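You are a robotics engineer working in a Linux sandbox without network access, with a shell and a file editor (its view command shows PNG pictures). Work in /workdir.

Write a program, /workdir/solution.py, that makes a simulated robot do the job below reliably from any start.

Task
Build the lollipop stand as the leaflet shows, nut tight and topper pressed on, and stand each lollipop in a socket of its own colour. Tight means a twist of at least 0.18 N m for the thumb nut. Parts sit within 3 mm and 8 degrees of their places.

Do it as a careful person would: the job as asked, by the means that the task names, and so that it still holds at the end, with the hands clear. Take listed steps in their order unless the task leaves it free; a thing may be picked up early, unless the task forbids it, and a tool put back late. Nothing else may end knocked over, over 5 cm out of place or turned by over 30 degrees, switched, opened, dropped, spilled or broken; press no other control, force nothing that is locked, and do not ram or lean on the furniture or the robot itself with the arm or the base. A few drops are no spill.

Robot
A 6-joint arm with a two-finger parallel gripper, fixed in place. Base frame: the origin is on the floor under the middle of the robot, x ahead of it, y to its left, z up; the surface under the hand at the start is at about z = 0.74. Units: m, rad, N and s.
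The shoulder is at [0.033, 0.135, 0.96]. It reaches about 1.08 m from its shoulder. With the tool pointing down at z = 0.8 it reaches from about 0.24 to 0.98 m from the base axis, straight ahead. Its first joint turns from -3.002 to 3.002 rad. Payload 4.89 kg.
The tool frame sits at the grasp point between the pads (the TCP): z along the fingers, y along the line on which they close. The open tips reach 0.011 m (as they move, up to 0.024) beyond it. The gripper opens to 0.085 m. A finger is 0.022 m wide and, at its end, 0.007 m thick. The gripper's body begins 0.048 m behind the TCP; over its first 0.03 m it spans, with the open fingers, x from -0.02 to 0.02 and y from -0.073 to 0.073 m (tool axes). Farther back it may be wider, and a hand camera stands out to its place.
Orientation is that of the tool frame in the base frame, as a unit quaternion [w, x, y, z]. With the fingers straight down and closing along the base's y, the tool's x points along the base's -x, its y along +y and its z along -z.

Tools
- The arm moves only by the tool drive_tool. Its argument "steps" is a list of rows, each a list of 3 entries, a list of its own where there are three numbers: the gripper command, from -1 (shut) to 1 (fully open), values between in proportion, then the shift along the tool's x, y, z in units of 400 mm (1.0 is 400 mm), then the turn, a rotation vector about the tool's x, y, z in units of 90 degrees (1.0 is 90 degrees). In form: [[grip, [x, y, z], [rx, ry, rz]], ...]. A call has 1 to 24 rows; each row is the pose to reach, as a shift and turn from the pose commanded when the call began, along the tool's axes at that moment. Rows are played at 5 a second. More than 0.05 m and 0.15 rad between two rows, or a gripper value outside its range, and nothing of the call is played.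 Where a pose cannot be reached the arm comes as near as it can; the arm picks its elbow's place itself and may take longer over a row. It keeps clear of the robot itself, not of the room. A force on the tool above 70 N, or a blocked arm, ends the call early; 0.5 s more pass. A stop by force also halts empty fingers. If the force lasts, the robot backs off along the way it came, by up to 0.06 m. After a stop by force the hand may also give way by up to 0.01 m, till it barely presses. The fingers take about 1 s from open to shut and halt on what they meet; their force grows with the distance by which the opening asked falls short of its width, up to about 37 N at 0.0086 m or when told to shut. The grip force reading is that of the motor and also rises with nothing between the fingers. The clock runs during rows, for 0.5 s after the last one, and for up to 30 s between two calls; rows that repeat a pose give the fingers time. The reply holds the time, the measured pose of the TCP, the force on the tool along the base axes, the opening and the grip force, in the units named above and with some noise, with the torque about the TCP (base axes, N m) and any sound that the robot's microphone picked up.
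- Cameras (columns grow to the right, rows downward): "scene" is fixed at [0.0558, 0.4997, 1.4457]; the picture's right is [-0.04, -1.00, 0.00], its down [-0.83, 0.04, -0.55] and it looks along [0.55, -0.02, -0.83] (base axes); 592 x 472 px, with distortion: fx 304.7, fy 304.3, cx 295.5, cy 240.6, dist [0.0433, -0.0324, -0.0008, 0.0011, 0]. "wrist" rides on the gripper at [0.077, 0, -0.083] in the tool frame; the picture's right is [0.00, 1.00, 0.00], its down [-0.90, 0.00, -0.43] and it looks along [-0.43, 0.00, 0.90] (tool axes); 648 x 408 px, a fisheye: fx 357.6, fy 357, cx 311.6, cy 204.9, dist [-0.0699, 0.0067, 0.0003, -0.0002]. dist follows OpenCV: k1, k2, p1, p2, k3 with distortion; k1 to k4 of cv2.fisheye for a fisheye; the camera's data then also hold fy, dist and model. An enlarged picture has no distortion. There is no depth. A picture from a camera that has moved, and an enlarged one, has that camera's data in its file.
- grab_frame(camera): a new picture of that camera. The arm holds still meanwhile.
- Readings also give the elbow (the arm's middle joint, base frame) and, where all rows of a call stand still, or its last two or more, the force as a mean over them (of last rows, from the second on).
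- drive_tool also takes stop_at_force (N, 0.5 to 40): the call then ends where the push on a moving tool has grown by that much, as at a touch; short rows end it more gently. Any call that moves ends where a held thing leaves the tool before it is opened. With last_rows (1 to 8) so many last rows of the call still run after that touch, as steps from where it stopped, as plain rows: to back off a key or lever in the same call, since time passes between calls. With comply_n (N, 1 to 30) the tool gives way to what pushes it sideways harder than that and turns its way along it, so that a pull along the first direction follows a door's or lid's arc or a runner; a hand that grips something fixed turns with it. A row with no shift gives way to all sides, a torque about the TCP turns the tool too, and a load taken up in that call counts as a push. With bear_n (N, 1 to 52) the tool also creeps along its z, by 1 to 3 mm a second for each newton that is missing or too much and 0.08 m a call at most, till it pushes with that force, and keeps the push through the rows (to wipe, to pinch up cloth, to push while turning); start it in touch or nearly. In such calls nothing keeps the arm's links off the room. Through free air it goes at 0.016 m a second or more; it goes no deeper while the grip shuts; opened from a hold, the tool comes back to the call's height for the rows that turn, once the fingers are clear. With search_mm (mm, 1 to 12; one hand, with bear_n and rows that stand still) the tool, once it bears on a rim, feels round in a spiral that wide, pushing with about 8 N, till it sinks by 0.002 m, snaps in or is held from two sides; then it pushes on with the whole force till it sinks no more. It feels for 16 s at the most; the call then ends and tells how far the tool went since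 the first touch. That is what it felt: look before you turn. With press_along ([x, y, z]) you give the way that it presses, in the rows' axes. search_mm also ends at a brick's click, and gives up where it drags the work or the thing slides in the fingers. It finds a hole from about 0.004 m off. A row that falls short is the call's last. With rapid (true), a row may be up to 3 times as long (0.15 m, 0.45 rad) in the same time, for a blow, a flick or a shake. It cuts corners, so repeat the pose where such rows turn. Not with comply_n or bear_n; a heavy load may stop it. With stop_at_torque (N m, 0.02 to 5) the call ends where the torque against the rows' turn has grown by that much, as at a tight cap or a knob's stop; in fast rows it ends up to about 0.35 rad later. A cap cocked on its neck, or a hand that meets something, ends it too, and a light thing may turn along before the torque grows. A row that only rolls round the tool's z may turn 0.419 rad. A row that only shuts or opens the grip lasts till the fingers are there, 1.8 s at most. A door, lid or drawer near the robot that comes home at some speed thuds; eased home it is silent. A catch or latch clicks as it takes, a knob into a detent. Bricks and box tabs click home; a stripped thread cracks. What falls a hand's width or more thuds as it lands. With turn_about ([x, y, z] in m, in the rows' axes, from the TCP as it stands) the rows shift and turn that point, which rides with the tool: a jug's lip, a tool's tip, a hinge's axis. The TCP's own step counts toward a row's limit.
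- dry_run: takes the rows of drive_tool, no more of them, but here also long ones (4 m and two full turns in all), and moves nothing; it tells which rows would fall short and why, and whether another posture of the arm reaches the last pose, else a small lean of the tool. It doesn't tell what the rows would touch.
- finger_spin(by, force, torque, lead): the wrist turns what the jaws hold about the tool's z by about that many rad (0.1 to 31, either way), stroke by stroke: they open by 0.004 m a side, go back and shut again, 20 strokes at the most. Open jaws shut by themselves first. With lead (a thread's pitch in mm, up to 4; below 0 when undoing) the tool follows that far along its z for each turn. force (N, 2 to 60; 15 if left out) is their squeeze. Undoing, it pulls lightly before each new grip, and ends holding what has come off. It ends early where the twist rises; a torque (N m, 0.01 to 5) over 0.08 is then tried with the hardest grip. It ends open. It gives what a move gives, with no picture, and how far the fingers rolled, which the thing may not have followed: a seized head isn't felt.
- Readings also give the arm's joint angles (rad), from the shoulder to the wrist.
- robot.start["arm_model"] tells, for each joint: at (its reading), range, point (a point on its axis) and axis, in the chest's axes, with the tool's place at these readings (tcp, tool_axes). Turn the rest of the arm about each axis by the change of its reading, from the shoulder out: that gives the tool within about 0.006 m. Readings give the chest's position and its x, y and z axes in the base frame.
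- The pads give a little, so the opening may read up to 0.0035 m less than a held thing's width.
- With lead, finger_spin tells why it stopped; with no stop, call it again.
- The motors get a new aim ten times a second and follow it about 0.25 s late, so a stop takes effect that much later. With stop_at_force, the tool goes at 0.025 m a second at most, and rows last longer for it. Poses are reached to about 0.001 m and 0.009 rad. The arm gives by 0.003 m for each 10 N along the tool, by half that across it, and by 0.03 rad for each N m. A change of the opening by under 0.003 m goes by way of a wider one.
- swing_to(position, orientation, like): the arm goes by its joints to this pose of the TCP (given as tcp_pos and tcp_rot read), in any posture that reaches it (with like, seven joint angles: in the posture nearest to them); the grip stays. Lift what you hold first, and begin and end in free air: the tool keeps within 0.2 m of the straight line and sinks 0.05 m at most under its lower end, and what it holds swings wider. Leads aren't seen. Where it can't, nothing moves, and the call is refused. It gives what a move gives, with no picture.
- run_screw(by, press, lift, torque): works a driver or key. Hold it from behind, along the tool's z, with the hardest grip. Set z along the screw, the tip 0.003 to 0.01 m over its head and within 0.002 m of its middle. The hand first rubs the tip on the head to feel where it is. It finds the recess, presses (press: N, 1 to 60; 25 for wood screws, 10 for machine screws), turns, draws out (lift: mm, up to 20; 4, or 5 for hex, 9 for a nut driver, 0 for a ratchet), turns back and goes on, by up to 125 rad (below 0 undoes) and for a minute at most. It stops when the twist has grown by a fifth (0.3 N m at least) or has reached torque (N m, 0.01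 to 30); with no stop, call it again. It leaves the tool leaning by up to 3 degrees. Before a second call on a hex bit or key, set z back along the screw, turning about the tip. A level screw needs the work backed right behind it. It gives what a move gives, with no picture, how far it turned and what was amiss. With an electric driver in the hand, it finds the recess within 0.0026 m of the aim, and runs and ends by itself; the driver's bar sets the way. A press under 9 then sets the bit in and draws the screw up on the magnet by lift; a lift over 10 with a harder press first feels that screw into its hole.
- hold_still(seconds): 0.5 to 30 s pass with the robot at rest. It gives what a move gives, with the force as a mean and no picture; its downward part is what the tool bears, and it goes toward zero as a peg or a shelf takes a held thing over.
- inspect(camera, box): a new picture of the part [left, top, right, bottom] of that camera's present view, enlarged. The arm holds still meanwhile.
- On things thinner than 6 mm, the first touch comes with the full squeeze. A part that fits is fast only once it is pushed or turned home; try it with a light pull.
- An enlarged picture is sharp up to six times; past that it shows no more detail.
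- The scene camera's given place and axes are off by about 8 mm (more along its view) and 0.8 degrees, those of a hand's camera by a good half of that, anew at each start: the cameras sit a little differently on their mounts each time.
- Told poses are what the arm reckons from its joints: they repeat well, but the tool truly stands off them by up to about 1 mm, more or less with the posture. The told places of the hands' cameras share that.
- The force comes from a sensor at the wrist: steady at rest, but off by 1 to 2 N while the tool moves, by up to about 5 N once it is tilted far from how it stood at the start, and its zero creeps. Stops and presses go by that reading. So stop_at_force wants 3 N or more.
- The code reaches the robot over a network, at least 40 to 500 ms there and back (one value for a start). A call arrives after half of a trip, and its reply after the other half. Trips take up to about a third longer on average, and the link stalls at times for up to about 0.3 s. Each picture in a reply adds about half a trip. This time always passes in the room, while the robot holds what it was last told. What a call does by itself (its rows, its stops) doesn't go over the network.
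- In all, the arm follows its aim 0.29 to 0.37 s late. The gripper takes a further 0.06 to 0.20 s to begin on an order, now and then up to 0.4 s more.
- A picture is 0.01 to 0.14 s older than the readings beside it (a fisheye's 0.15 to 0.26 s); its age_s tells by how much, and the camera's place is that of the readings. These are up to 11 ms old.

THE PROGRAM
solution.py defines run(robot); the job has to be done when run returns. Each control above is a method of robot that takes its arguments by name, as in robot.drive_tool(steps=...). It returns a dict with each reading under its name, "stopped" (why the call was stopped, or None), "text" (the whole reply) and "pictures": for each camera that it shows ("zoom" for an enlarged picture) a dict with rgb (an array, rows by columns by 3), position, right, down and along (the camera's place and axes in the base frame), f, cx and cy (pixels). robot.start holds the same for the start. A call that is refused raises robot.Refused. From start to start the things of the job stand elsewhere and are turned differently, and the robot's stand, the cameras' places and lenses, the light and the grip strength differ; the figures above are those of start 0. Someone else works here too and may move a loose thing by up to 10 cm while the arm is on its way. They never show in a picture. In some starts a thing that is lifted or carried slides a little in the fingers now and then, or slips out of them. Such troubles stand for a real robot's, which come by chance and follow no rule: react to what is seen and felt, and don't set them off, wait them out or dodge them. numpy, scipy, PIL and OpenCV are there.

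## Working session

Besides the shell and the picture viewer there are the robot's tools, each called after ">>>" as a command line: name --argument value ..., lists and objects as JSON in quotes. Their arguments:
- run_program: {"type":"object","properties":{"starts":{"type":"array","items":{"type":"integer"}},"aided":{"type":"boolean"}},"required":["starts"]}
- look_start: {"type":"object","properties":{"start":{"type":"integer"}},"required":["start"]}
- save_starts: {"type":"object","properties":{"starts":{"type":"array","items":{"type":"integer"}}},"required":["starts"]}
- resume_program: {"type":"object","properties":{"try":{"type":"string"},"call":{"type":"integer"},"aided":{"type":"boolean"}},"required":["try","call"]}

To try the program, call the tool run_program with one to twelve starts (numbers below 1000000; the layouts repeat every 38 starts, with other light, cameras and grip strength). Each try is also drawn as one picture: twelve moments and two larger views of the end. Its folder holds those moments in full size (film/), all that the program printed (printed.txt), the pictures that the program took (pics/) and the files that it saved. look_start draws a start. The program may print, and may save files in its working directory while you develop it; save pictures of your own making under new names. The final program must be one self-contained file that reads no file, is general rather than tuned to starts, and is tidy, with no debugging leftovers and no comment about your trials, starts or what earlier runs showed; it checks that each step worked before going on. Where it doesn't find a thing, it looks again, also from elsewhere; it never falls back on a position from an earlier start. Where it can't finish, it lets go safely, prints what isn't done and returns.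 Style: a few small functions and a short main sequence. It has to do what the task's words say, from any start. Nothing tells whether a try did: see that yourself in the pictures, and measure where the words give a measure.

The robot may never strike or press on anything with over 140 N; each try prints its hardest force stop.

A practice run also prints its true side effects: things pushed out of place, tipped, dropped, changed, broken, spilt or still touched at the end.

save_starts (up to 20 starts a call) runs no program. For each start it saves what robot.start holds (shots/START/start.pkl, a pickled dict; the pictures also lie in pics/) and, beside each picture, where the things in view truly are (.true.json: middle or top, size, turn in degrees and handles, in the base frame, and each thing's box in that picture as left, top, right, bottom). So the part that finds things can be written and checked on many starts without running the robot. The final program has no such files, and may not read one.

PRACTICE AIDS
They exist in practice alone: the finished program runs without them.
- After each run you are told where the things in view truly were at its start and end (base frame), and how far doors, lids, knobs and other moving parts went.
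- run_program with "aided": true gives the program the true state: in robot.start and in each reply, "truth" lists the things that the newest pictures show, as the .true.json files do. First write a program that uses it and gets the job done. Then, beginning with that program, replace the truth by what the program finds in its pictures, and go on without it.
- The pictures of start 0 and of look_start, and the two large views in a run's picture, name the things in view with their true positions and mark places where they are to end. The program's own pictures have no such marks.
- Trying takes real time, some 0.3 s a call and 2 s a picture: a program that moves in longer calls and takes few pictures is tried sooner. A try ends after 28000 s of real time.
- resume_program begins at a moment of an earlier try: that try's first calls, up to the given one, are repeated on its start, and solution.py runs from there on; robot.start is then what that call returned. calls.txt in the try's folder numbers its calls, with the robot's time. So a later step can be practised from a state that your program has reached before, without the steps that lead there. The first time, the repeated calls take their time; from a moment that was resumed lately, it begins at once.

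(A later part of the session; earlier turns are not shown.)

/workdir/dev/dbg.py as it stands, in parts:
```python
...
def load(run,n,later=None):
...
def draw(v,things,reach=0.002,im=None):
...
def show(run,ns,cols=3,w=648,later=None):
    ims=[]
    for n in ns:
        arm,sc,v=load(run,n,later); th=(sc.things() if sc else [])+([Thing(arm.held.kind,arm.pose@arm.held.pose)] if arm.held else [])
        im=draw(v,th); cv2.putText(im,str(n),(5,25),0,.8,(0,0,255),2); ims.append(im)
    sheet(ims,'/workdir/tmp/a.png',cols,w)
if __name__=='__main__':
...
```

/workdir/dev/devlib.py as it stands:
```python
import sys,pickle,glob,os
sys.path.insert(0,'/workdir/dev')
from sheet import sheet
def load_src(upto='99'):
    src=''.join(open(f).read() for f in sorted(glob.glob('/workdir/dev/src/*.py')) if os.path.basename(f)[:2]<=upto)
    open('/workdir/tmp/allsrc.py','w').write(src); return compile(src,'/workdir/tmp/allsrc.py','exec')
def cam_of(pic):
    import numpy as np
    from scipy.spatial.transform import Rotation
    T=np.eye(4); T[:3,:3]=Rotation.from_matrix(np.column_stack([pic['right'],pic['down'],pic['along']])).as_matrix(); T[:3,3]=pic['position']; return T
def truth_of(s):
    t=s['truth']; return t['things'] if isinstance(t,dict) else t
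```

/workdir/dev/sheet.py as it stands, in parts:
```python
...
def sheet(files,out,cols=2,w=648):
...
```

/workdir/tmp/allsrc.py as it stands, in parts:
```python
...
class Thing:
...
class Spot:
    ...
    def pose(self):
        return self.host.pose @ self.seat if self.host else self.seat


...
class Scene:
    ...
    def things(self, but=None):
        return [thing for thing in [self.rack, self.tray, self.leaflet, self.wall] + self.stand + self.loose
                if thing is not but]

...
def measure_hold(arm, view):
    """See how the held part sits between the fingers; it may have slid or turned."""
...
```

```bash
cd /workdir; sed -n '/PICK thumb nut/,$p' runs/014_start0/log.txt | cut -c1-200 | head -90
```

```text
[ 103  224.0] PICK thumb nut [231. 527. 749.] cost 0.8 gap 48 lean [0. 0.] goals 1 halts 0 0.1s
[ 105  227.8]   #33 confirm thumb nut s 1.00 moved [-0.6  0.8 -0. ] tilt 0
[ 110  237.0]   #34 hold s [1.0] grip [-0.2 -0.  15.9] lean [ 0.4 -0.4] tip moved [ 0.  -0.  -0.4] w 29.6
[ 112  240.8]   #35 hold s [1.0] grip [-0.2 -0.  15.6] lean [ 0.7 -0.6] tip moved [ 0.  -0.  -0.2] w 29.6
[ 112  240.8]        host foot [-0.4 -0.4  0.1] turn [ 0. -0.  0.] s [0.87, 0.6]
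[ 114  246.9]    lower on foot short -1.1 raised 0.0 side [0.7 0.9]
[ 117  250.5]   #36 left thumb nut at goal s 0.63 from foot [ -0.1   0.1 173.9] tilt 0.2
[ 120  323.5]     finger_spin  None [] F [-0.4, -0.4, 0.9] z [0.5518, 0.4812, 0.9387] w 0.0445
[ 121  388.0]     finger_spin  None [] F [-0.8, -1.0, 1.0] z [0.5514, 0.4808, 0.9371] w 0.0445
[ 122  427.6]     finger_spin STOP the twist at the wrist rose to the torque asked for [] F [-1.3, -0.3, 0.8] z [0.5521, 0.4804, 0.9372] w 0.0441
[ 123  429.9] PICK topper [234. 694. 800.] cost 0.9 gap 66 lean [0. 0.] goals 1 halts 0 0.1s
[ 125  433.9]   #37 confirm topper s 0.89 moved [-0.1  1.2  0.3] tilt 1
[ 130  443.5]   #38 hold s [0.94] grip [-0.4 -0.4 12.3] lean [-0.6  0.3] tip moved [-0.9  0.2  1.4] w 47.1
[ 132  447.7]   #39 hold s [0.98] grip [-0.9  0.  12.3] lean [-0.6  0.5] tip moved [-0.5  0.5 -0. ] w 47.1
[ 132  447.7]        host foot [ 0.1 -0.3 -0.2] turn [ 0.  -0.  -2.8] s [0.64, 0.36]
[ 134  452.1]     drive_tool STOP stopped in row 10: the force on the tool changed by as much as was asked; the commanded pose now lies on the row's line, as far along as the tool got [] F [-0.7, -0.2
[ 134  452.1]    lower on foot short 7.3 raised 0.0 side [-0.3 -0.2]
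[ 137  454.9]   #40 hold s [0.98] grip [-0.5 -0.3 12.3] lean [-0.5  0.4] tip moved [ 0.5 -0.4  0. ] w 47.1
[ 137  454.9]        host foot [-0.1  0.2 -0.1] turn [ 0. -0. -0.] s [0.66, 0.36]
[ 139  460.0]    lower on foot short -0.1 raised 0.0 side [0.  0.2]
[ 140  463.1]     drive_tool STOP stopped in row 12: the force on the tool changed by as much as was asked; the commanded pose now lies on the row's line, as far along as the tool got ['heard: snap'] 
[ 143  466.3]   #41 left topper at goal s 0.85 from foot [  1.9   0.3 184.8] tilt 1.9
[ 143  466.3] PICK green lollipop [720. 522. 753.] cost 10.3 gap 45 lean [70.  0.] goals 2 halts 22 0.4s
[ 146  474.4]   #42 confirm green lollipop s 0.85 moved [ 0.   0.3 -1.3] tilt 83
[ 151  483.9]   #43 hold s [0.92] grip [-0.5  0.  15.6] lean [71.4  0.1] tip moved [ 0.4 -0.1 -2.1] w 25.6
[ 153  487.9]   #44 hold s [0.86] grip [-1.1 -0.3 15.1] lean [71.1  0.1] tip moved [-0.7 -0.4 -0.1] w 25.6
[ 155  491.5]    lower on table short -0.6 raised 0.0 side [-0.1  0. ]
[ 158  494.7]   #45 left green lollipop at halt s 0.90 from foot [ -51.4 -302.7    1.2] tilt 82.6
[ 158  494.7] PICK green lollipop [574. 206. 752.] cost 4.6 gap 45 lean [50.  0.] goals 2 halts 0 0.1s
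[ 160  497.3]   #46 confirm green lollipop s 0.93 moved [-0.4 -0.3 -0.7] tilt 83
[ 165  506.6]   #47 hold s [0.88] grip [-2.5 -0.5 17.4] lean [50.6  0.2] tip moved [ 0.3 -0.1 -0.5] w 25.6
[ 167  511.1]   #48 hold s [0.83] grip [-3.1 -0.  17. ] lean [51.1  0.2] tip moved [-0.2  0.5 -0.8] w 25.6
[ 167  511.1]        host large tier [-0.6 -0.3 -0.7] turn [ 0. -0.  0.] s [0.85, 0.99]
[ 169  517.1]    lower on large tier short -0.4 raised 0.0 side [0.2 0.3]
[ 172  520.3]   #49 left green lollipop at goal s 0.64 from foot [-22.2 -73.9  44.9] tilt 0.4
[ 172  520.3] PICK purple lollipop [684. 460. 753.] cost 6.8 gap 45 lean [80. -0.] goals 0 halts 22 0.5s
[ 174  526.1]   #50 confirm purple lollipop s 0.82 moved [-0.2  0.2 -0.9] tilt 81
[ 179  535.8]   #51 hold s [0.88] grip [-0.4 -0.2 16. ] lean [83.6 -0.4] tip moved [ 0.7  0.3 -5.4] w 26.4
[ 181  539.4]   #52 hold s [0.84] grip [-0.8 -0.3 16.1] lean [85.4 -0.3] tip moved [-0.1 -0.  -2.4] w 26.4
[ 183  543.0]    lower on table short -0.1 raised 0.0 side [-0.4 -0.4]
[ 186  546.2]   #53 left purple lollipop at halt s 0.89 from foot [ -51.1 -303.9    2.2] tilt 82.4
[ 186  546.2] PICK green lollipop [666. 421. 754.] cost 10.3 gap 45 lean [90. -0.] goals 1 halts 22 0.5s
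[ 189  553.9]   #54 confirm green lollipop s 0.90 moved [ 0.3 -0.4 -1.3] tilt 88
[ 194  563.7]   #55 hold s [0.93] grip [-0.1  0.5 12.8] lean [90.2 -0.6] tip moved [ 0.2  0.2 -1. ] w 26.4
[ 196  568.9]   #56 hold s [0.95] grip [-0.1  0.6 12.3] lean [90.4 -0.6] tip moved [-0.1  0.1 -0.8] w 26.4
[ 198  572.5]    lower on table short -0.4 raised 1.1 side [ 0.  -0.7]
[ 201  575.8] !! TROUBLE the green lollipop did not stay where it was put
[ 208  588.0]   #60 observe: gone [] new [('green lollipop', array([335., 481., 752.]), 0.89)]
[ 208  588.0] PICK green lollipop [335. 481. 752.] cost 6.8 gap 45 lean [30.  0.] goals 1 halts 0 0.1s
[ 211  597.3]   #61 confirm green lollipop s 0.90 moved [ 0.8  0.6 -0.5] tilt 83
[ 216  606.7]   #62 hold s [0.84] grip [-5.   0.5 15.8] lean [30.4 -0.4] tip moved [-0.4 -0.1  0.1] w 25.6
[ 219  615.9]   #63 hold s [0.83] grip [-6.3  0.3 15.8] lean [34.7 -0.4] tip moved [ 3.8 -0.2 -3.2] w 25.6
[ 219  615.9]        host large tier [0.4 0.3 0. ] turn [0.  0.  0.1] s [0.9, 0.96]
[ 221  620.0]     drive_tool STOP stopped in row 7: the force on the tool changed by as much as was asked; the commanded pose now lies on the row's line, as far along as the tool got [] F [0.2, -0.3, 
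[ 221  620.0]    lower on large tier short 18.8 raised 0.0 side [-0.   0.3]
[ 224  622.4]   #64 hold s [0.84] grip [-5.9  0.3 15.8] lean [34.6 -0.4] tip moved [0.3 0.1 0.1] w 25.6
[ 224  622.4]        host large tier [ 0.   0.3 -0.1] turn [ 0. -0. -0.] s [0.9, 0.98]
[ 226  626.7]     drive_tool STOP stopped in row 9: the force on the tool changed by as much as was asked; the commanded pose now lies on the row's line, as far along as the tool got [] F [-0.3, -0.2,
[ 226  626.7]    lower on large tier short 18.5 raised 0.0 side [0.5 0.3]
[ 229  629.2]   #65 hold s [0.8] grip [-6.5  0.2 16.8] lean [38.8 -0.5] tip moved [ 4.3 -0.3 -2.6] w 25.6
[ 229  629.2]        host large tier [-0.  -0.2 -0.1] turn [-0.  0. -0.] s [0.89, 0.99]
[ 231  635.4]     drive_tool STOP stopped in row 16: the force on the tool changed by as much as was asked; the commanded pose now lies on the row's line, as far along as the tool got [] F [0.1, -0.8,
[ 231  635.4]    lower on large tier short 0.3 raised 0.0 side [ 0.1 -0.4]
[ 232  637.0]     drive_tool  None ['heard: thud'] F [0.9, 0.0, 1.5] z [0.571, 0.5679, 0.8766] w 0.0412
[ 234  638.5] !! TROUBLE the green lollipop did not stay where it was put
[ 244  659.5]   #70 observe: gone [] new [('green lollipop', array([465., 849., 753.]), 0.91)]
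[ 244  659.5] PICK green lollipop [465. 849. 753.] cost 12.3 gap 45 lean [70.  0.] goals 1 halts 22 0.6s
[ 246  667.0]   #71 confirm green lollipop s 0.87 moved [ 1.5 -1.2 -0.5] tilt 82
[ 251  676.9]   #72 hold s [0.88] grip [-1.   0.2 15.7] lean [72.  -0.3] tip moved [ 0.6 -0.2 -2.5] w 26.4
[ 253  681.1]   #73 hold s [0.9] grip [-1.  -0.5 16.9] lean [73.1 -0.3] tip moved [ 0.4 -0.9 -0.3] w 26.4
[ 255  684.7]    lower on table short -1.2 raised 0.0 side [ 1. -0.]
[ 258  687.9] !! TROUBLE the green lollipop did not stay where it was put
[ 274  717.6]   #81 observe: gone [] new [('green lollipop', array([176., 582., 753.]), 0.9)]
[ 274  717.6] PICK green lollipop [176. 582. 753.] cost 5.9 gap 45 lean [30. -0.] goals 1 halts 0 0.1s
[ 276  723.1]   #82 confirm green lollipop s 0.83 moved [-0.9  0.5 -0.3] tilt 82
[ 281  732.4]   #83 hold s [0.84] grip [-4.8 -0.3 16.8] lean [30.2  0.2] tip moved [-0.3  0.4  0.8] w 25.6
[ 284  738.7]   #84 hold s [0.85] grip [-5.7  0.2 17.7] lean [34.8  0.4] tip moved [ 4.4  0.8 -2.6] w 25.6
[ 284  738.7]        host large tier [ 0.2  0.6 -0.5] turn [0.  0.  0.1] s [0.89, 0.98]
[ 286  743.0]     drive_tool STOP stopped in row 8: the force on the tool changed by as much as was asked; the commanded pose now lies on the row's line, as far along as the tool got [] F [0.2, 0.1, 2
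[ 286  743.0]    lower on large tier short 18.8 raised 0.0 side [-0.7 -0.1]
[ 289  745.4]   #85 hold s [0.86] grip [-6.4  0.3 18.7] lean [39.   0.3] tip moved [ 4.1 -0.  -2.5] w 25.6
[ 289  745.4]        host large tier [ 0.  -0.2  0.1] turn [-0. -0.  0.] s [0.89, 0.98]
[ 291  751.5]    lower on large tier short -0.7 raised 0.0 side [ 0.7 -0.4]
[ 292  753.1]     drive_tool  None ['heard: thud'] F [0.3, 0.0, 1.7] z [0.5695, 0.569, 0.8759] w 0.0412
[ 294  754.7] !! TROUBLE the green lollipop did not stay where it was put
[ 302  771.3]   #89 observe: gone [] new [('green lollipop', array([511., 684., 753.]), 0.73)]
[ 302  771.3] !! TROUBLE the green lollipop is not in its place: the green lollipop did not stay where it was put
[ 302  771.3] END real 980s cpu 39s pictures 89
```

View /workdir/runs/014_start5/film.png

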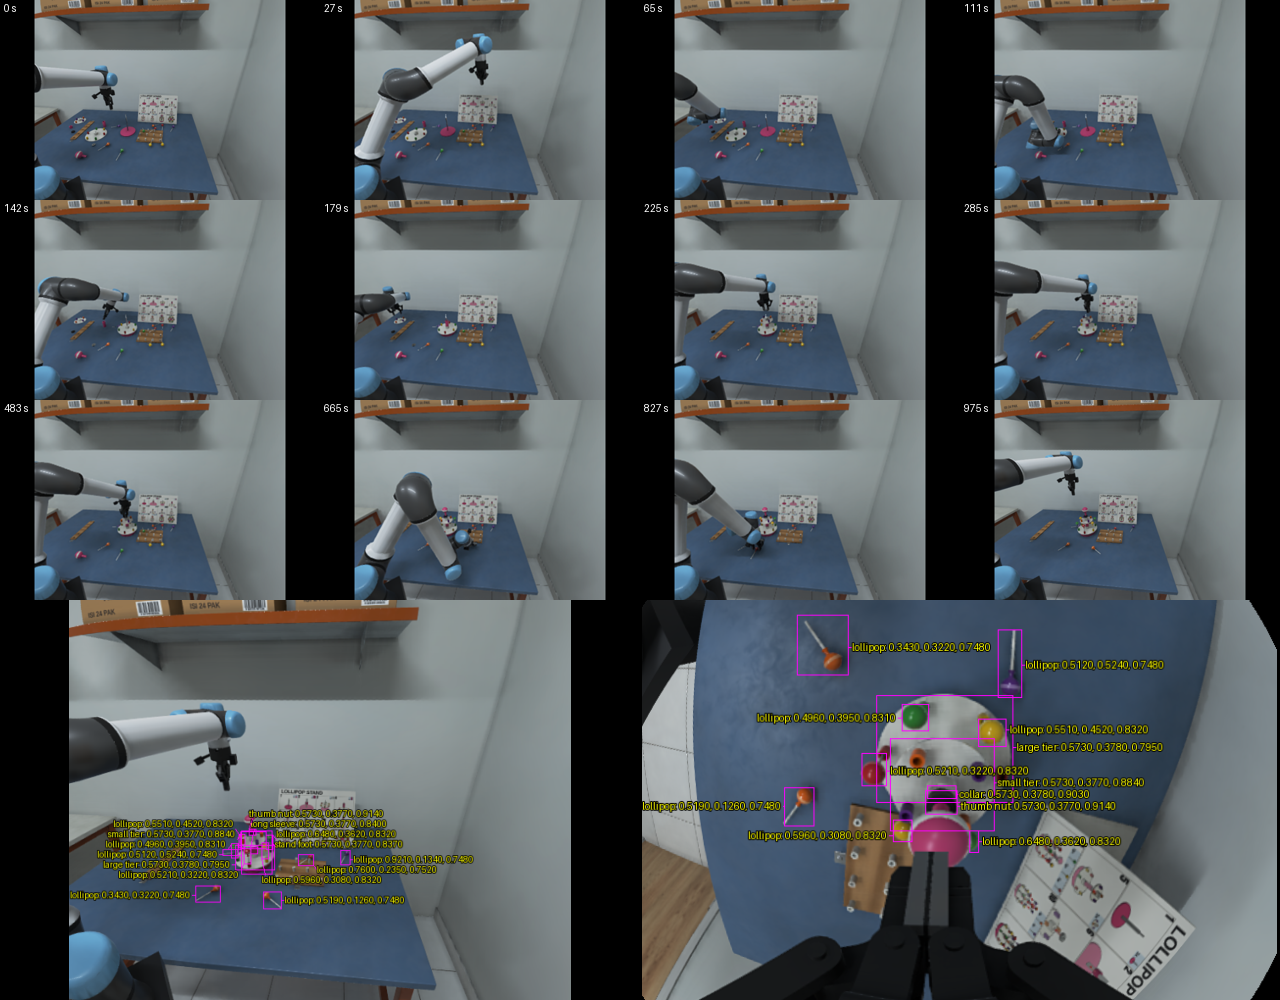

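```bash
cd /workdir; cat > dev/lg.sh <<'E'
#!/bin/bash
# lg.sh RUN 'from pattern' [n]
sed -n "/$2/,\$p" /workdir/runs/$1/log.txt | sed -e 's/drive_tool STOP stopped in row \([0-9]*\): the force on the tool changed.*got/STOP row \1/' -e 's/ lollipop/-l/g' -e 's/array//g' -e 's/  */ /g' -e 's/\[ /[/g' -e 's/\.[0-9]\] /] /' | cut -c1-170 | head -${3:-60}
E
chmod +x dev/lg.sh; dev/lg.sh 014_start5 'PICK topper' 110
```

```text
[137 485] PICK topper [181. 341. 764.] cost 3.5 gap 66 lean [40. 0.] goals 1 halts 0 0.1s
[140 493] #41 confirm topper s 0.88 moved [-0.3 -0.3 -0.1] tilt 69
[145 503] #42 hold s [0.9] grip [-0.1 0.6 11.9] lean [41.5 0.1] tip moved [1.4 1. 0.3] w 47.3
[148 510] #43 hold s [0.8] grip [-0.5 0.7 12. ] lean [41.3 0.1] tip moved [-0.5 0.1 0.2] w 47.3
[148 510] host foot [0.1 -0.1 0.2] turn [0. 0. -4.4] s [0.67, 0.85]
[150 515] drive_tool None ['heard: snap'] F [0.7, 2.8, 2.6] z [0.5659, 0.3741, 0.985] w 0.0473
[150 515] lower on foot short -0.7 raised 0.0 side [0.3 0.2]
[151 518] STOP row 12 [] F [0.8, 1.4, 2.4] z [0.5658, 0.3742, 0.985] w 0.0473
[154 521] #44 left topper at goal s 0.85 from foot [0.3 -0.1 184.6] tilt 0.2
[154 521] PICK green-l [435. 192. 753.] cost 5.5 gap 45 lean [50. -0.] goals 2 halts 0 0.1s
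[156 526] #45 confirm green-l s 0.88 moved [-0.8 -0.1 -0.8] tilt 82
[161 536] #46 hold s [0.9] grip [-2.9 0.5 18.1] lean [50.7 -0.4] tip moved [-0.1 0.8 0.7] w 25.5
[163 540] #47 hold s [0.9] grip [-2.8 0.5 17.4] lean [50.8 -0.3] tip moved [0.2 0.1 -0.8] w 25.5
[163 540] host large tier [0.8 -0. -0.6] turn [-0.1 0.1 1.4] s [0.87, 0.93]
[165 547] lower on large tier short 0.1 raised 0.0 side [-0.1 -0. ]
[168 550] #48 left green-l at goal s 0.56 from foot [-77.9 17.4 44.5] tilt 0.5
[168 550] PICK green-l [681. 268. 756.] cost 13.3 gap 34 lean [80. -0.] goals 1 halts 22 0.5s
[171 559] #49 confirm green-l s 0.92 moved [-2.1 -1.6 1. ] tilt 80
[176 569] #50 hold s [0.87] grip [-0.6 0.4 14.3] lean [79.3 0.1] tip moved [-0.7 -0. -0.4] w 25.5
[178 572] #51 hold s [0.93] grip [-0.9 0.1 14.5] lean [80.8 0.1] tip moved [0. -0.2 -1.9] w 25.5
[180 576] lower on table short -0.0 raised 0.0 side [0.3 0.5]
[183 579] #52 left green-l at halt s 0.91 from foot [-82. -179.7 0.9] tilt 82.1
[183 579] PICK green-l [521. 124. 751.] cost 5.4 gap 45 lean [50. -0.] goals 1 halts 0 0.1s
[185 583] #53 confirm green-l s 0.92 moved [0. 0.6 -0.4] tilt 83
[190 593] #54 hold s [0.91] grip [-4.2 0.2 18.8] lean [50.9 0.2] tip moved [-0.2 0.7 0.1] w 25.5
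[193 601] #55 hold s [0.9] grip [-4.2 0.4 17.7] lean [49.9 0.1] tip moved [-1. -0. -0.] w 25.5
[193 601] host large tier [-1.5 -0.6 0.8] turn [0.1 -0.1 -0. ] s [0.81, 0.89]
[195 608] STOP row 16 [] F [-0.7, 1.6, -0.1] z [0.6598, 0.3525, 0.8739] w 0.0255
[195 608] lower on large tier short -0.5 raised 0.0 side [-0. 0.]
[198 611] #56 left green-l at goal s 1.00 from foot [73.9 -16.7 45.2] tilt 0.1
[198 611] PICK yellow-l [708. 38. 754.] cost 6.3 gap 45 lean [50. 0.] goals 2 halts 0 0.1s
[201 622] #57 confirm yellow-l s 0.95 moved [0.5 -1.3 -0.8] tilt 87
[206 632] #58 hold s [0.82] grip [-3. -0.3 16.7] lean [50.3 -0. ] tip moved [-0.4 -0.1 0.4] w 25.5
[209 639] #59 hold s [0.84] grip [-3.9 0.1 15.8] lean [50.4 4.9] tip moved [-1.1 7.4 -1.2] w 25.5
[209 639] host large tier [1.3 -0.4 -0.3] turn [0. 0.2 -0. ] s [0.68, 0.97]
[211 646] STOP row 16 [] F [-1.1, -1.1, 0.9] z [0.5453, 0.4637, 0.873] w 0.0255
[211 646] lower on large tier short 0.1 raised 0.0 side [0.2 0. ]
[214 649] #60 left yellow-l at goal s 0.68 from foot [-24. 75.5 44.9] tilt 0.3
[214 649] PICK yellow-l [631. 98. 752.] cost 6.5 gap 45 lean [50. 0.] goals 1 halts 0 0.1s
[217 656] #61 confirm yellow-l s 0.86 moved [0. 0.1 0.2] tilt 87
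[222 666] #62 hold s [0.83] grip [-3.8 -0.3 17. ] lean [51.1 0.4] tip moved [-0. 0.4 0.1] w 25.5
[225 675] #63 hold s [0.87] grip [-4. 1. 16.7] lean [50.7 0.4] tip moved [-0.5 1.2 0.1] w 25.5
[225 675] host large tier [-1.4 0.9 0. ] turn [-0. -0.1 -0.1] s [0.77, 0.99]
[227 682] STOP row 16 [] F [0.3, 1.8, 0.9] z [0.597, 0.2909, 0.873] w 0.0255
[227 682] lower on large tier short -0.2 raised 0.0 side [0.1 0.2]
[230 685] #64 left yellow-l at goal s 0.62 from foot [22.4 -68.4 45.7] tilt 0.6
[230 685] PICK red-l [884. 236. 752.] cost 9.2 gap 45 lean [80. -0.] goals 2 halts 22 0.6s
[232 691] #65 confirm red-l s 0.92 moved [0.3 0. -1.8] tilt 81
[237 701] #66 hold s [0.86] grip [1.5 1. 14.1] lean [80.9 -0.6] tip moved [1.3 0.4 -3. ] w 25.5
[239 706] #67 hold s [0.83] grip [1.3 0.7 14. ] lean [81.5 -0.5] tip moved [-0.1 -0.2 -0.9] w 25.5
[241 709] lower on table short -0.4 raised 0.0 side [0.9 -0.2]
[244 713] #68 left red-l at halt s 0.90 from foot [-37.9 -360.7 1.6] tilt 82.7
[244 713] PICK red-l [615. 21. 752.] cost 4.6 gap 45 lean [30. -0.] goals 2 halts 0 0.1s
[246 716] #69 confirm red-l s 0.86 moved [-1. 0.1 -0.7] tilt 83
[248 720] #70 confirm red-l s 0.93 moved [1.7 -0.2 0.6] tilt 84
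[250 724] #71 confirm red-l s 0.85 moved [-2.1 0.1 -1. ] tilt 84
[252 728] #72 confirm red-l s 0.93 moved [2.5 -0. 1.3] tilt 85
[257 738] #73 hold s [0.84] grip [-0.2 0.4 14.9] lean [79. -0.1] tip moved [-0.3 -0.1 1. ] w 25.5
[259 740] #74 hold s [0.83] grip [-0.4 0.5 14.9] lean [80. -0.] tip moved [0. 0.2 -1.4] w 25.5
[261 744] lower on table short -0.6 raised 0.0 side [0.5 0. ]
[264 748] #75 left red-l at halt s 0.90 from foot [-39.1 -359.5 1.5] tilt 82.6
[264 748] PICK red-l [614. 22. 752.] cost 4.6 gap 45 lean [30. 0.] goals 2 halts 0 0.1s
[266 751] #76 confirm red-l s 0.86 moved [-1.3 0.2 -1. ] tilt 83
[268 755] #77 confirm red-l s 0.92 moved [2.1 -0.1 0.7] tilt 84
[270 759] #78 confirm red-l s 0.88 moved [-2.1 -0. -1.1] tilt 84
[272 763] #79 confirm red-l s 0.93 moved [2.7 0.1 1.7] tilt 85
[274 767] #80 confirm red-l s 0.86 moved [-2.2 -0.2 -1.2] tilt 84
[279 776] #81 hold s [0.77] grip [-5.4 0.7 18.9] lean [28.2 4.5] tip moved [-0.3 7. -0.5] w 25.5
[281 781] #82 hold s [0.67, 0.67, 0.67, 0.62, 0.64, 0.38, 0.33, 0.37] grip [-5.1 0.6 17.2] lean [31.4 5. ] tip moved [4.1 0.7 -4. ] w 25.5
[281 781] host large tier [0.8 -0.3 -0.3] turn [-0. 0.1 0.1] s [0.6, 0.99]
[283 786] STOP row 8 [] F [0.1, -0.1, 0.0] z [0.5094, 0.3173, 0.896] w 0.0255
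[283 786] lower on large tier short 18.5 raised 0.0 side [0.4 0. ]
[286 789] #83 hold s [0.64, 0.63, 0.63, 0.68, 0.63, 0.39, 0.29, 0.39] grip [-6. 0.5 17.6] lean [35.9 5.4] tip moved [4.4 0.4 -3.2] w 25.5
[286 789] host large tier [0. 0.3 -0.1] turn [-0. 0. 0.] s [0.6, 0.99]
[288 795] STOP row 16 [] F [0.4, 0.6, -0.7] z [0.5078, 0.3174, 0.8763] w 0.0255
[288 795] lower on large tier short 0.1 raised 0.0 side [0.5 0.5]
[289 797] drive_tool None ['heard: thud'] F [0.0, 0.1, 0.0] z [0.5076, 0.3167, 0.8764] w 0.0449
[291 799] !! TROUBLE the red-l did not stay where it was put
[298 812] #87 observe: gone [] new [('red-l', ([410., 230., 753.]), 0.82)]
[298 812] PICK red-l [410. 230. 753.] cost 8.8 gap 45 lean [80. 0.] goals 2 halts 22 0.5s
[300 819] #88 confirm red-l s 0.94 moved [0.3 0.6 -0.9] tilt 83
[305 830] #89 hold s [0.84] grip [0.3 1. 13.9] lean [80.5 -0.5] tip moved [-0.2 0.4 -1.1] w 26.4
[307 833] #90 hold s [0.84] grip [0.6 0.8 14.1] lean [81.1 -0.5] tip moved [0.5 -0.1 -0.5] w 26.4
[309 837] lower on table short -0.7 raised 0.0 side [0.1 -0.4]
[312 840] !! TROUBLE the red-l did not stay where it was put
[319 854] #94 observe: gone [] new [('red-l', ([536., 136., 752.]), 0.87)]
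[319 854] PICK red-l [536. 136. 752.] cost 5.5 gap 45 lean [50. -0.] goals 2 halts 0 0.1s
[321 860] #95 confirm red-l s 0.85 moved [-0.6 -0.5 -1.1] tilt 83
[326 870] #96 hold s [0.84] grip [-3.1 0.4 19. ] lean [50.5 -0.3] tip moved [0.3 0.5 0.6] w 25.5
[328 874] #97 hold s [0.73] grip [-2.9 0.6 17.4] lean [49.6 -0.2] tip moved [-0.6 0.5 -0.6] w 25.5
[328 874] host large tier [0.2 -0.2 0. ] turn [-0.1 0. -0. ] s [0.57, 0.98]
[330 881] lower on large tier short -0.3 raised 0.0 side [-0. 0.5]
[333 884] #98 left red-l at goal s 0.67 from foot [-61.1 -60.2 44.5] tilt 11.8
[333 884] PICK orange-l [802. 288. 752.] cost 8.4 gap 34 lean [80. -0.] goals 0 halts 22 0.6s
[336 893] #99 confirm orange-l s 0.94 moved [-0.4 -1.5 -0.3] tilt 82
[341 903] #100 hold s [0.97] grip [0.2 -0.1 14.7] lean [80.9 -0.5] tip moved [0.4 -0.1 -0.5] w 25.5
[343 907] #101 hold s [0.88] grip [0. 0.3 14.4] lean [80.5 -0.4] tip moved [-0.3 0.5 0.2] w 25.5
[345 911] lower on table short -0.7 raised 0.0 side [0. 0.1]
[348 915] #102 left orange-l at halt s 0.92 from foot [-44.6 -297. 1.2] tilt 82.0
[348 915] PICK red-l [791. 238. 749.] cost inf gap 45 lean [-10. -0.] goals 1 halts 0 0.1s
[348 915] !! TROUBLE there is no way to grip the red-l
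[355 928] PICK red-l [795. 240. 750.] cost inf gap 45 lean [-10. -0.] goals 1 halts 0 0.1s
[355 928] !! TROUBLE there is no way to grip the red-l
[362 944] PICK red-l [795. 240. 750.] cost inf gap 45 lean [-10. 0.] goals 1 halts 0 0.1s
[362 944] !! TROUBLE there is no way to grip the red-l
[369 959] PICK red-l [795. 240. 750.] cost inf gap 45 lean [-10. -0.] goals 1 halts 0 0.1s
[369 959] !! TROUBLE there is no way to grip the red-l
[376 974] !! TROUBLE the red-l is not in its place: there is no way to grip the red-l
[376 974] END real 1182s cpu 52s pictures 114
```

```bash
cd /workdir; dev/lg.sh 014_start1 'PICK topper' 45; echo; dev/lg.sh 014_start2 'PICK long' 30
```

```text
[137 499] PICK topper [454. 706. 791.] cost 0.7 gap 66 lean [0. -0.] goals 1 halts 0 0.1s
[138 503] drive_tool None ['heard: thud'] F [-0.3, 0.1, 0.5] z [0.4557, 0.7063, 0.8722] w 0.0664
[139 503] #41 confirm topper s 0.00 moved [-0. 0. 0.] tilt 0
[139 503] !! TROUBLE the topper is not where it was
[153 534] #47 observe: gone [] new [('topper', ([418., 760., 791.]), 0.62)]
[153 534] PICK topper [418. 760. 791.] cost 0.7 gap 66 lean [0. -0.] goals 1 halts 0 0.1s
[155 540] #48 confirm topper s 0.31 moved [-5.2 1.4 -1.2] tilt 16
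[155 540] !! TROUBLE the topper is not where it was
[168 567] #54 observe: gone [] new [('topper', ([418., 760., 791.]), 0.57)]
[168 567] PICK topper [418. 760. 791.] cost 0.6 gap 66 lean [0. -0.] goals 1 halts 0 0.1s
[170 574] #55 confirm topper s 0.27 moved [-5.9 1.7 -1.7] tilt 18
[170 574] !! TROUBLE the topper is not where it was
[185 606] #62 observe: gone [] new [('topper', ([417., 774., 764.]), np.float64(0.59))]
[185 606] PICK topper [417. 774. 764.] cost 3.5 gap 66 lean [40. 0.] goals 1 halts 0 0.1s
[188 616] #63 confirm topper s 0.57 moved [-0.7 -1.8 -4. ] tilt 73
[193 627] #64 hold s [0.29, 0.3, 0.19, 0.51, 0.36, 0.52, 0.38, 0.62] grip [3.5 -1.2 5. ] lean [0.1 -5.6] tip moved [-29.3 -6.1 6.6] w 46.7
[195 632] #65 hold s [0.68, 0.72, 0.66, 0.71, 0.67, 0.68, 0.57, 0.78] grip [3.4 -0.8 4.3] lean [-3.4 -6. ] tip moved [-3.1 -0. -0.8] w 46.7
[195 632] host foot [-0.3 -0.3 -0.2] turn [0. -0. -0.2] s [0.65, 0.32]
[197 638] lower on foot short -1.8 raised 0.0 side [-0.1 -0.3]
[201 645] !! TROUBLE the topper did not stay where it was put
[208 662] #69 observe: gone [('orange-l', ([612., 567., 753.]))] new [('orange-l', ([622., 732., 753.]), 0.93)]
[216 679] #73 observe: gone [] new [('topper', ([714., 580., 764.]), np.float64(0.52))]
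[216 679] PICK red-l [758. 478. 753.] cost 5.8 gap 45 lean [80. -0.] goals 0 halts 22 0.6s
[219 689] #74 confirm red-l s 0.85 moved [1.1 -1.7 -1. ] tilt 81
[224 700] #75 hold s [0.85] grip [0.1 -0.2 13.1] lean [81.3 0.1] tip moved [0.1 -0.1 -2.8] w 25.6
[226 705] #76 hold s [0.85] grip [0. 0.1 13. ] lean [81.2 0.1] tip moved [-0.1 0.2 0.1] w 25.6
[228 710] STOP row 5 [] F [-0.4, 0.4, -0.1] z [0.611, 0.0747, 0.7653] w 0.0256
[228 710] lower on table short -0.9 raised 0.0 side [-0.1 0.4]
[231 714] #77 left red-l at halt s 0.90 from foot [139.4 -247.1 1.2] tilt 81.8
[231 714] !! TROUBLE the topper is not in its place: the topper did not stay where it was put
[231 714] END real 867s cpu 31s pictures 77

[58 119] PICK long sleeve [173. 752. 769.] cost 2.8 gap 45 lean [30. -0.] goals 1 halts 0 0.1s
[60 124] #21 confirm long sleeve s 0.07 moved [0.9 3.8 2. ] tilt 16
[60 124] #21 observe: gone [] new [('long sleeve', ([166., 763., 754.]), 0.53)]
[60 124] !! TROUBLE the long sleeve is not where it was
[67 136] PICK long sleeve [166. 763. 754.] cost 5.0 gap 45 lean [-130. -0.] goals 1 halts 0 0.1s
[69 142] #25 confirm long sleeve s 0.66 moved [5.4 -4.1 -0.2] tilt 92
[74 150] #26 hold s [0.94] grip [6.5 -0.7 23.7] lean [-129.9 0.1] tip moved [-0.4 -0.9 0.9] w 26.0
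[74 150] !! TROUBLE there is no way to put the long sleeve down
[88 180] PICK long sleeve [-26. 557. 754.] cost 4.9 gap 45 lean [-130. -0.] goals 1 halts 0 0.1s
[90 185] #30 confirm long sleeve s 0.98 moved [0.4 0.7 0.2] tilt 91
[95 194] #31 hold s [0.94] grip [6.9 -0.5 23.4] lean [-129.9 0.2] tip moved [-0.5 -0.8 1.3] w 26.0
[95 194] !! TROUBLE there is no way to put the long sleeve down
[109 222] PICK long sleeve [-26. 558. 753.] cost 5.2 gap 45 lean [-130. -0.] goals 1 halts 0 0.1s
[111 228] #35 confirm long sleeve s 0.98 moved [0.6 0.5 0.6] tilt 91
[116 236] #36 hold s [0.94] grip [7.1 -0.5 23.9] lean [-130.2 0.2] tip moved [-0.3 -0.7 1.1] w 26.0
[116 236] !! TROUBLE there is no way to put the long sleeve down
[130 265] PICK long sleeve [-26. 557. 754.] cost 5.0 gap 45 lean [-130. -0.] goals 1 halts 0 0.1s
[132 271] #40 confirm long sleeve s 0.98 moved [0.1 -0. 0.4] tilt 91
[137 279] #41 hold s [0.92] grip [7.1 -0.6 23.4] lean [-130. -0.2] tip moved [-1.2 -0.1 0.6] w 26.0
[137 279] !! TROUBLE there is no way to put the long sleeve down
[151 308] !! TROUBLE the long sleeve is not in its place: there is no way to put the long sleeve down
[151 308] END real 377s cpu 18s pictures 44
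```

```bash
cd /workdir/dev; python3 - <<'E'
from dbg import *
ims=[]
for run,n in [('014_start0',63),('014_start0',65),('014_start0',48),('014_start5',59),('014_start5',82),('014_start5',97)]:
    arm,sc,v=load(run,n); measure_hold(arm,v)
    im=draw(v,[Thing(arm.held.kind,arm.pose@arm.held.pose)]); cv2.putText(im,run[-1]+':'+str(n),(5,25),0,.8,(0,0,255),2); ims.append(im)
sheet(ims,'/workdir/tmp/a.png',3,600)
E
```

```text
(no output)
```

View /workdir/tmp/a.png

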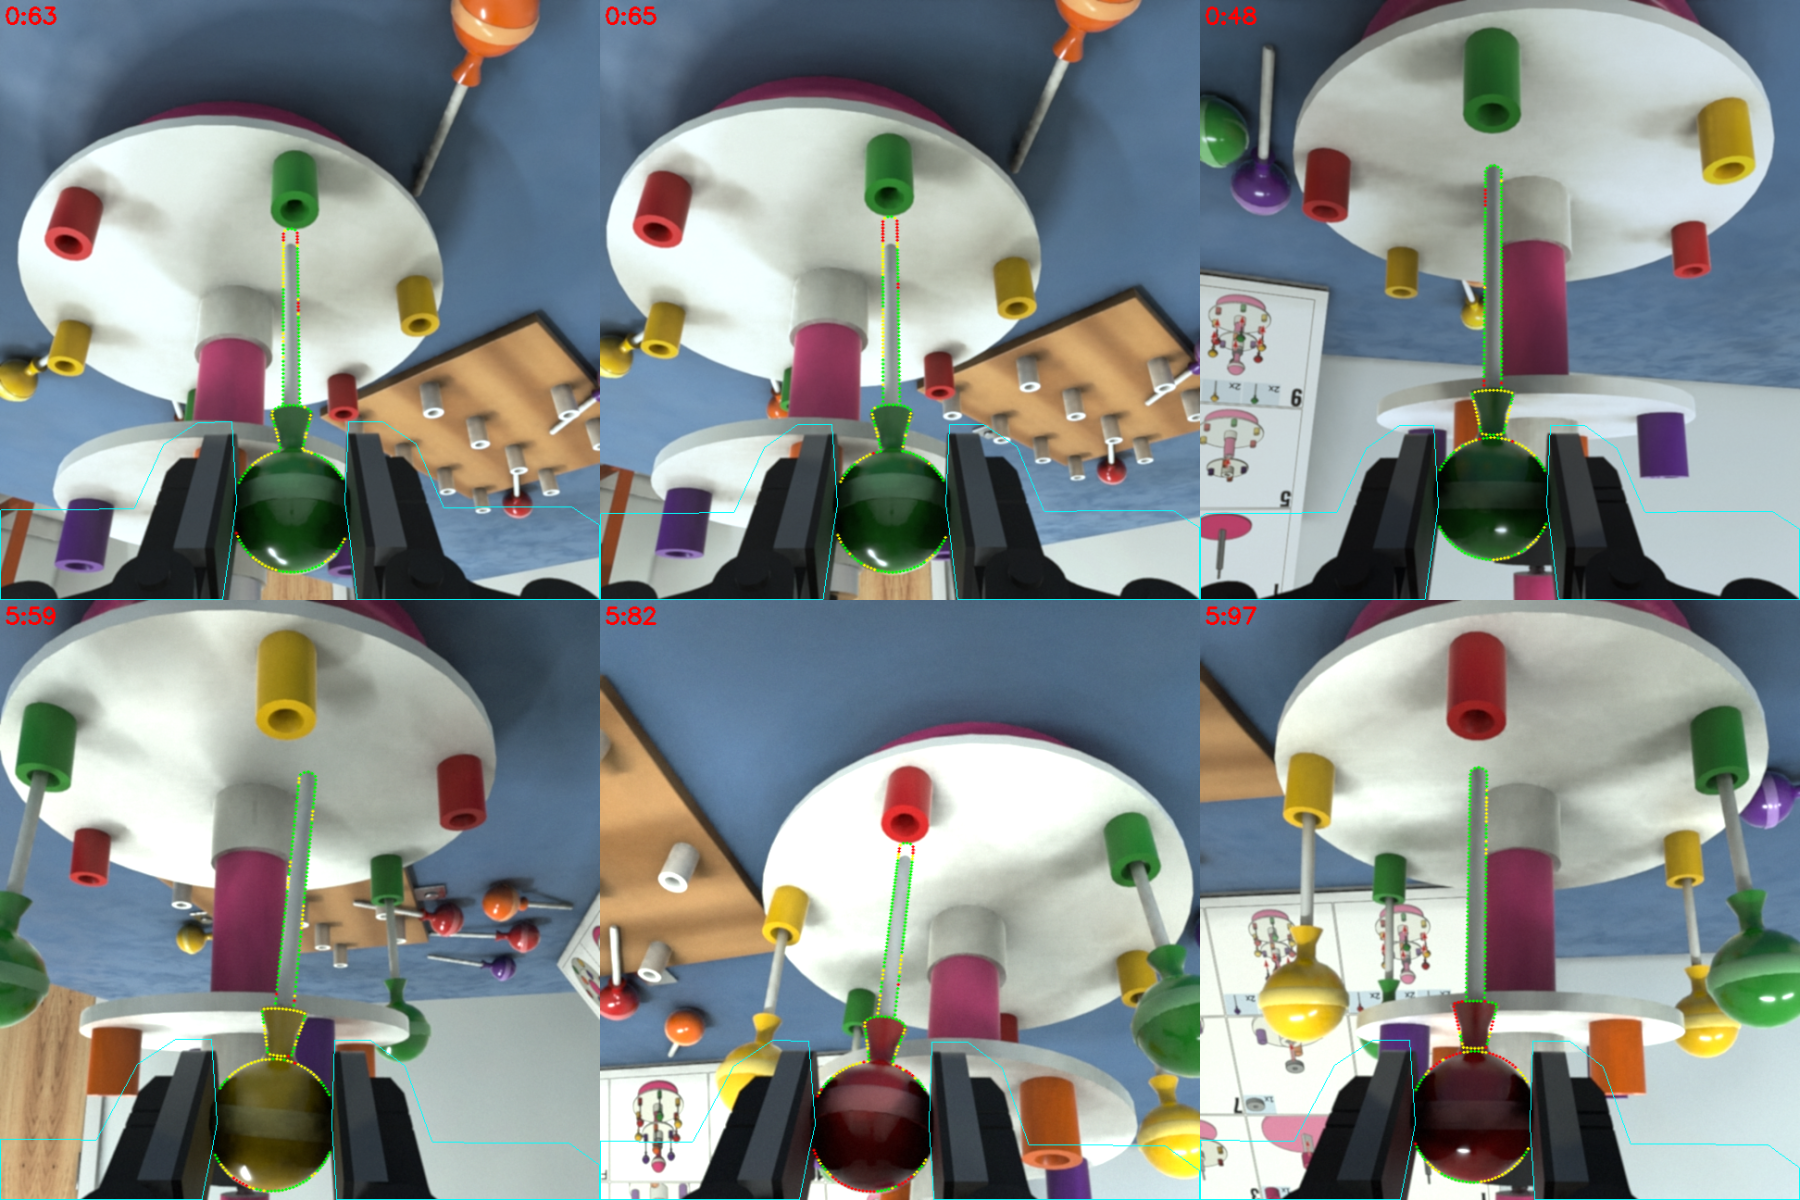

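```bash
cd /workdir/dev; python3 - <<'E'
from dbg import *
ims=[]
for run,n,l in [('014_start5',99,100),('014_start1',41,41),('014_start1',48,48),('014_start1',63,63),('014_start1',64,65),('014_start2',21,21)]:
    arm,sc,v=load(run,n,l)
    im=draw(v,sc.things()+([Thing(arm.held.kind,arm.pose@arm.held.pose)] if arm.held else [])); cv2.putText(im,run[-1]+':'+str(n),(5,25),0,.8,(0,0,255),2); ims.append(im)
sheet(ims,'/workdir/tmp/a.png',3,560)
E
```

```text
(no output)
```

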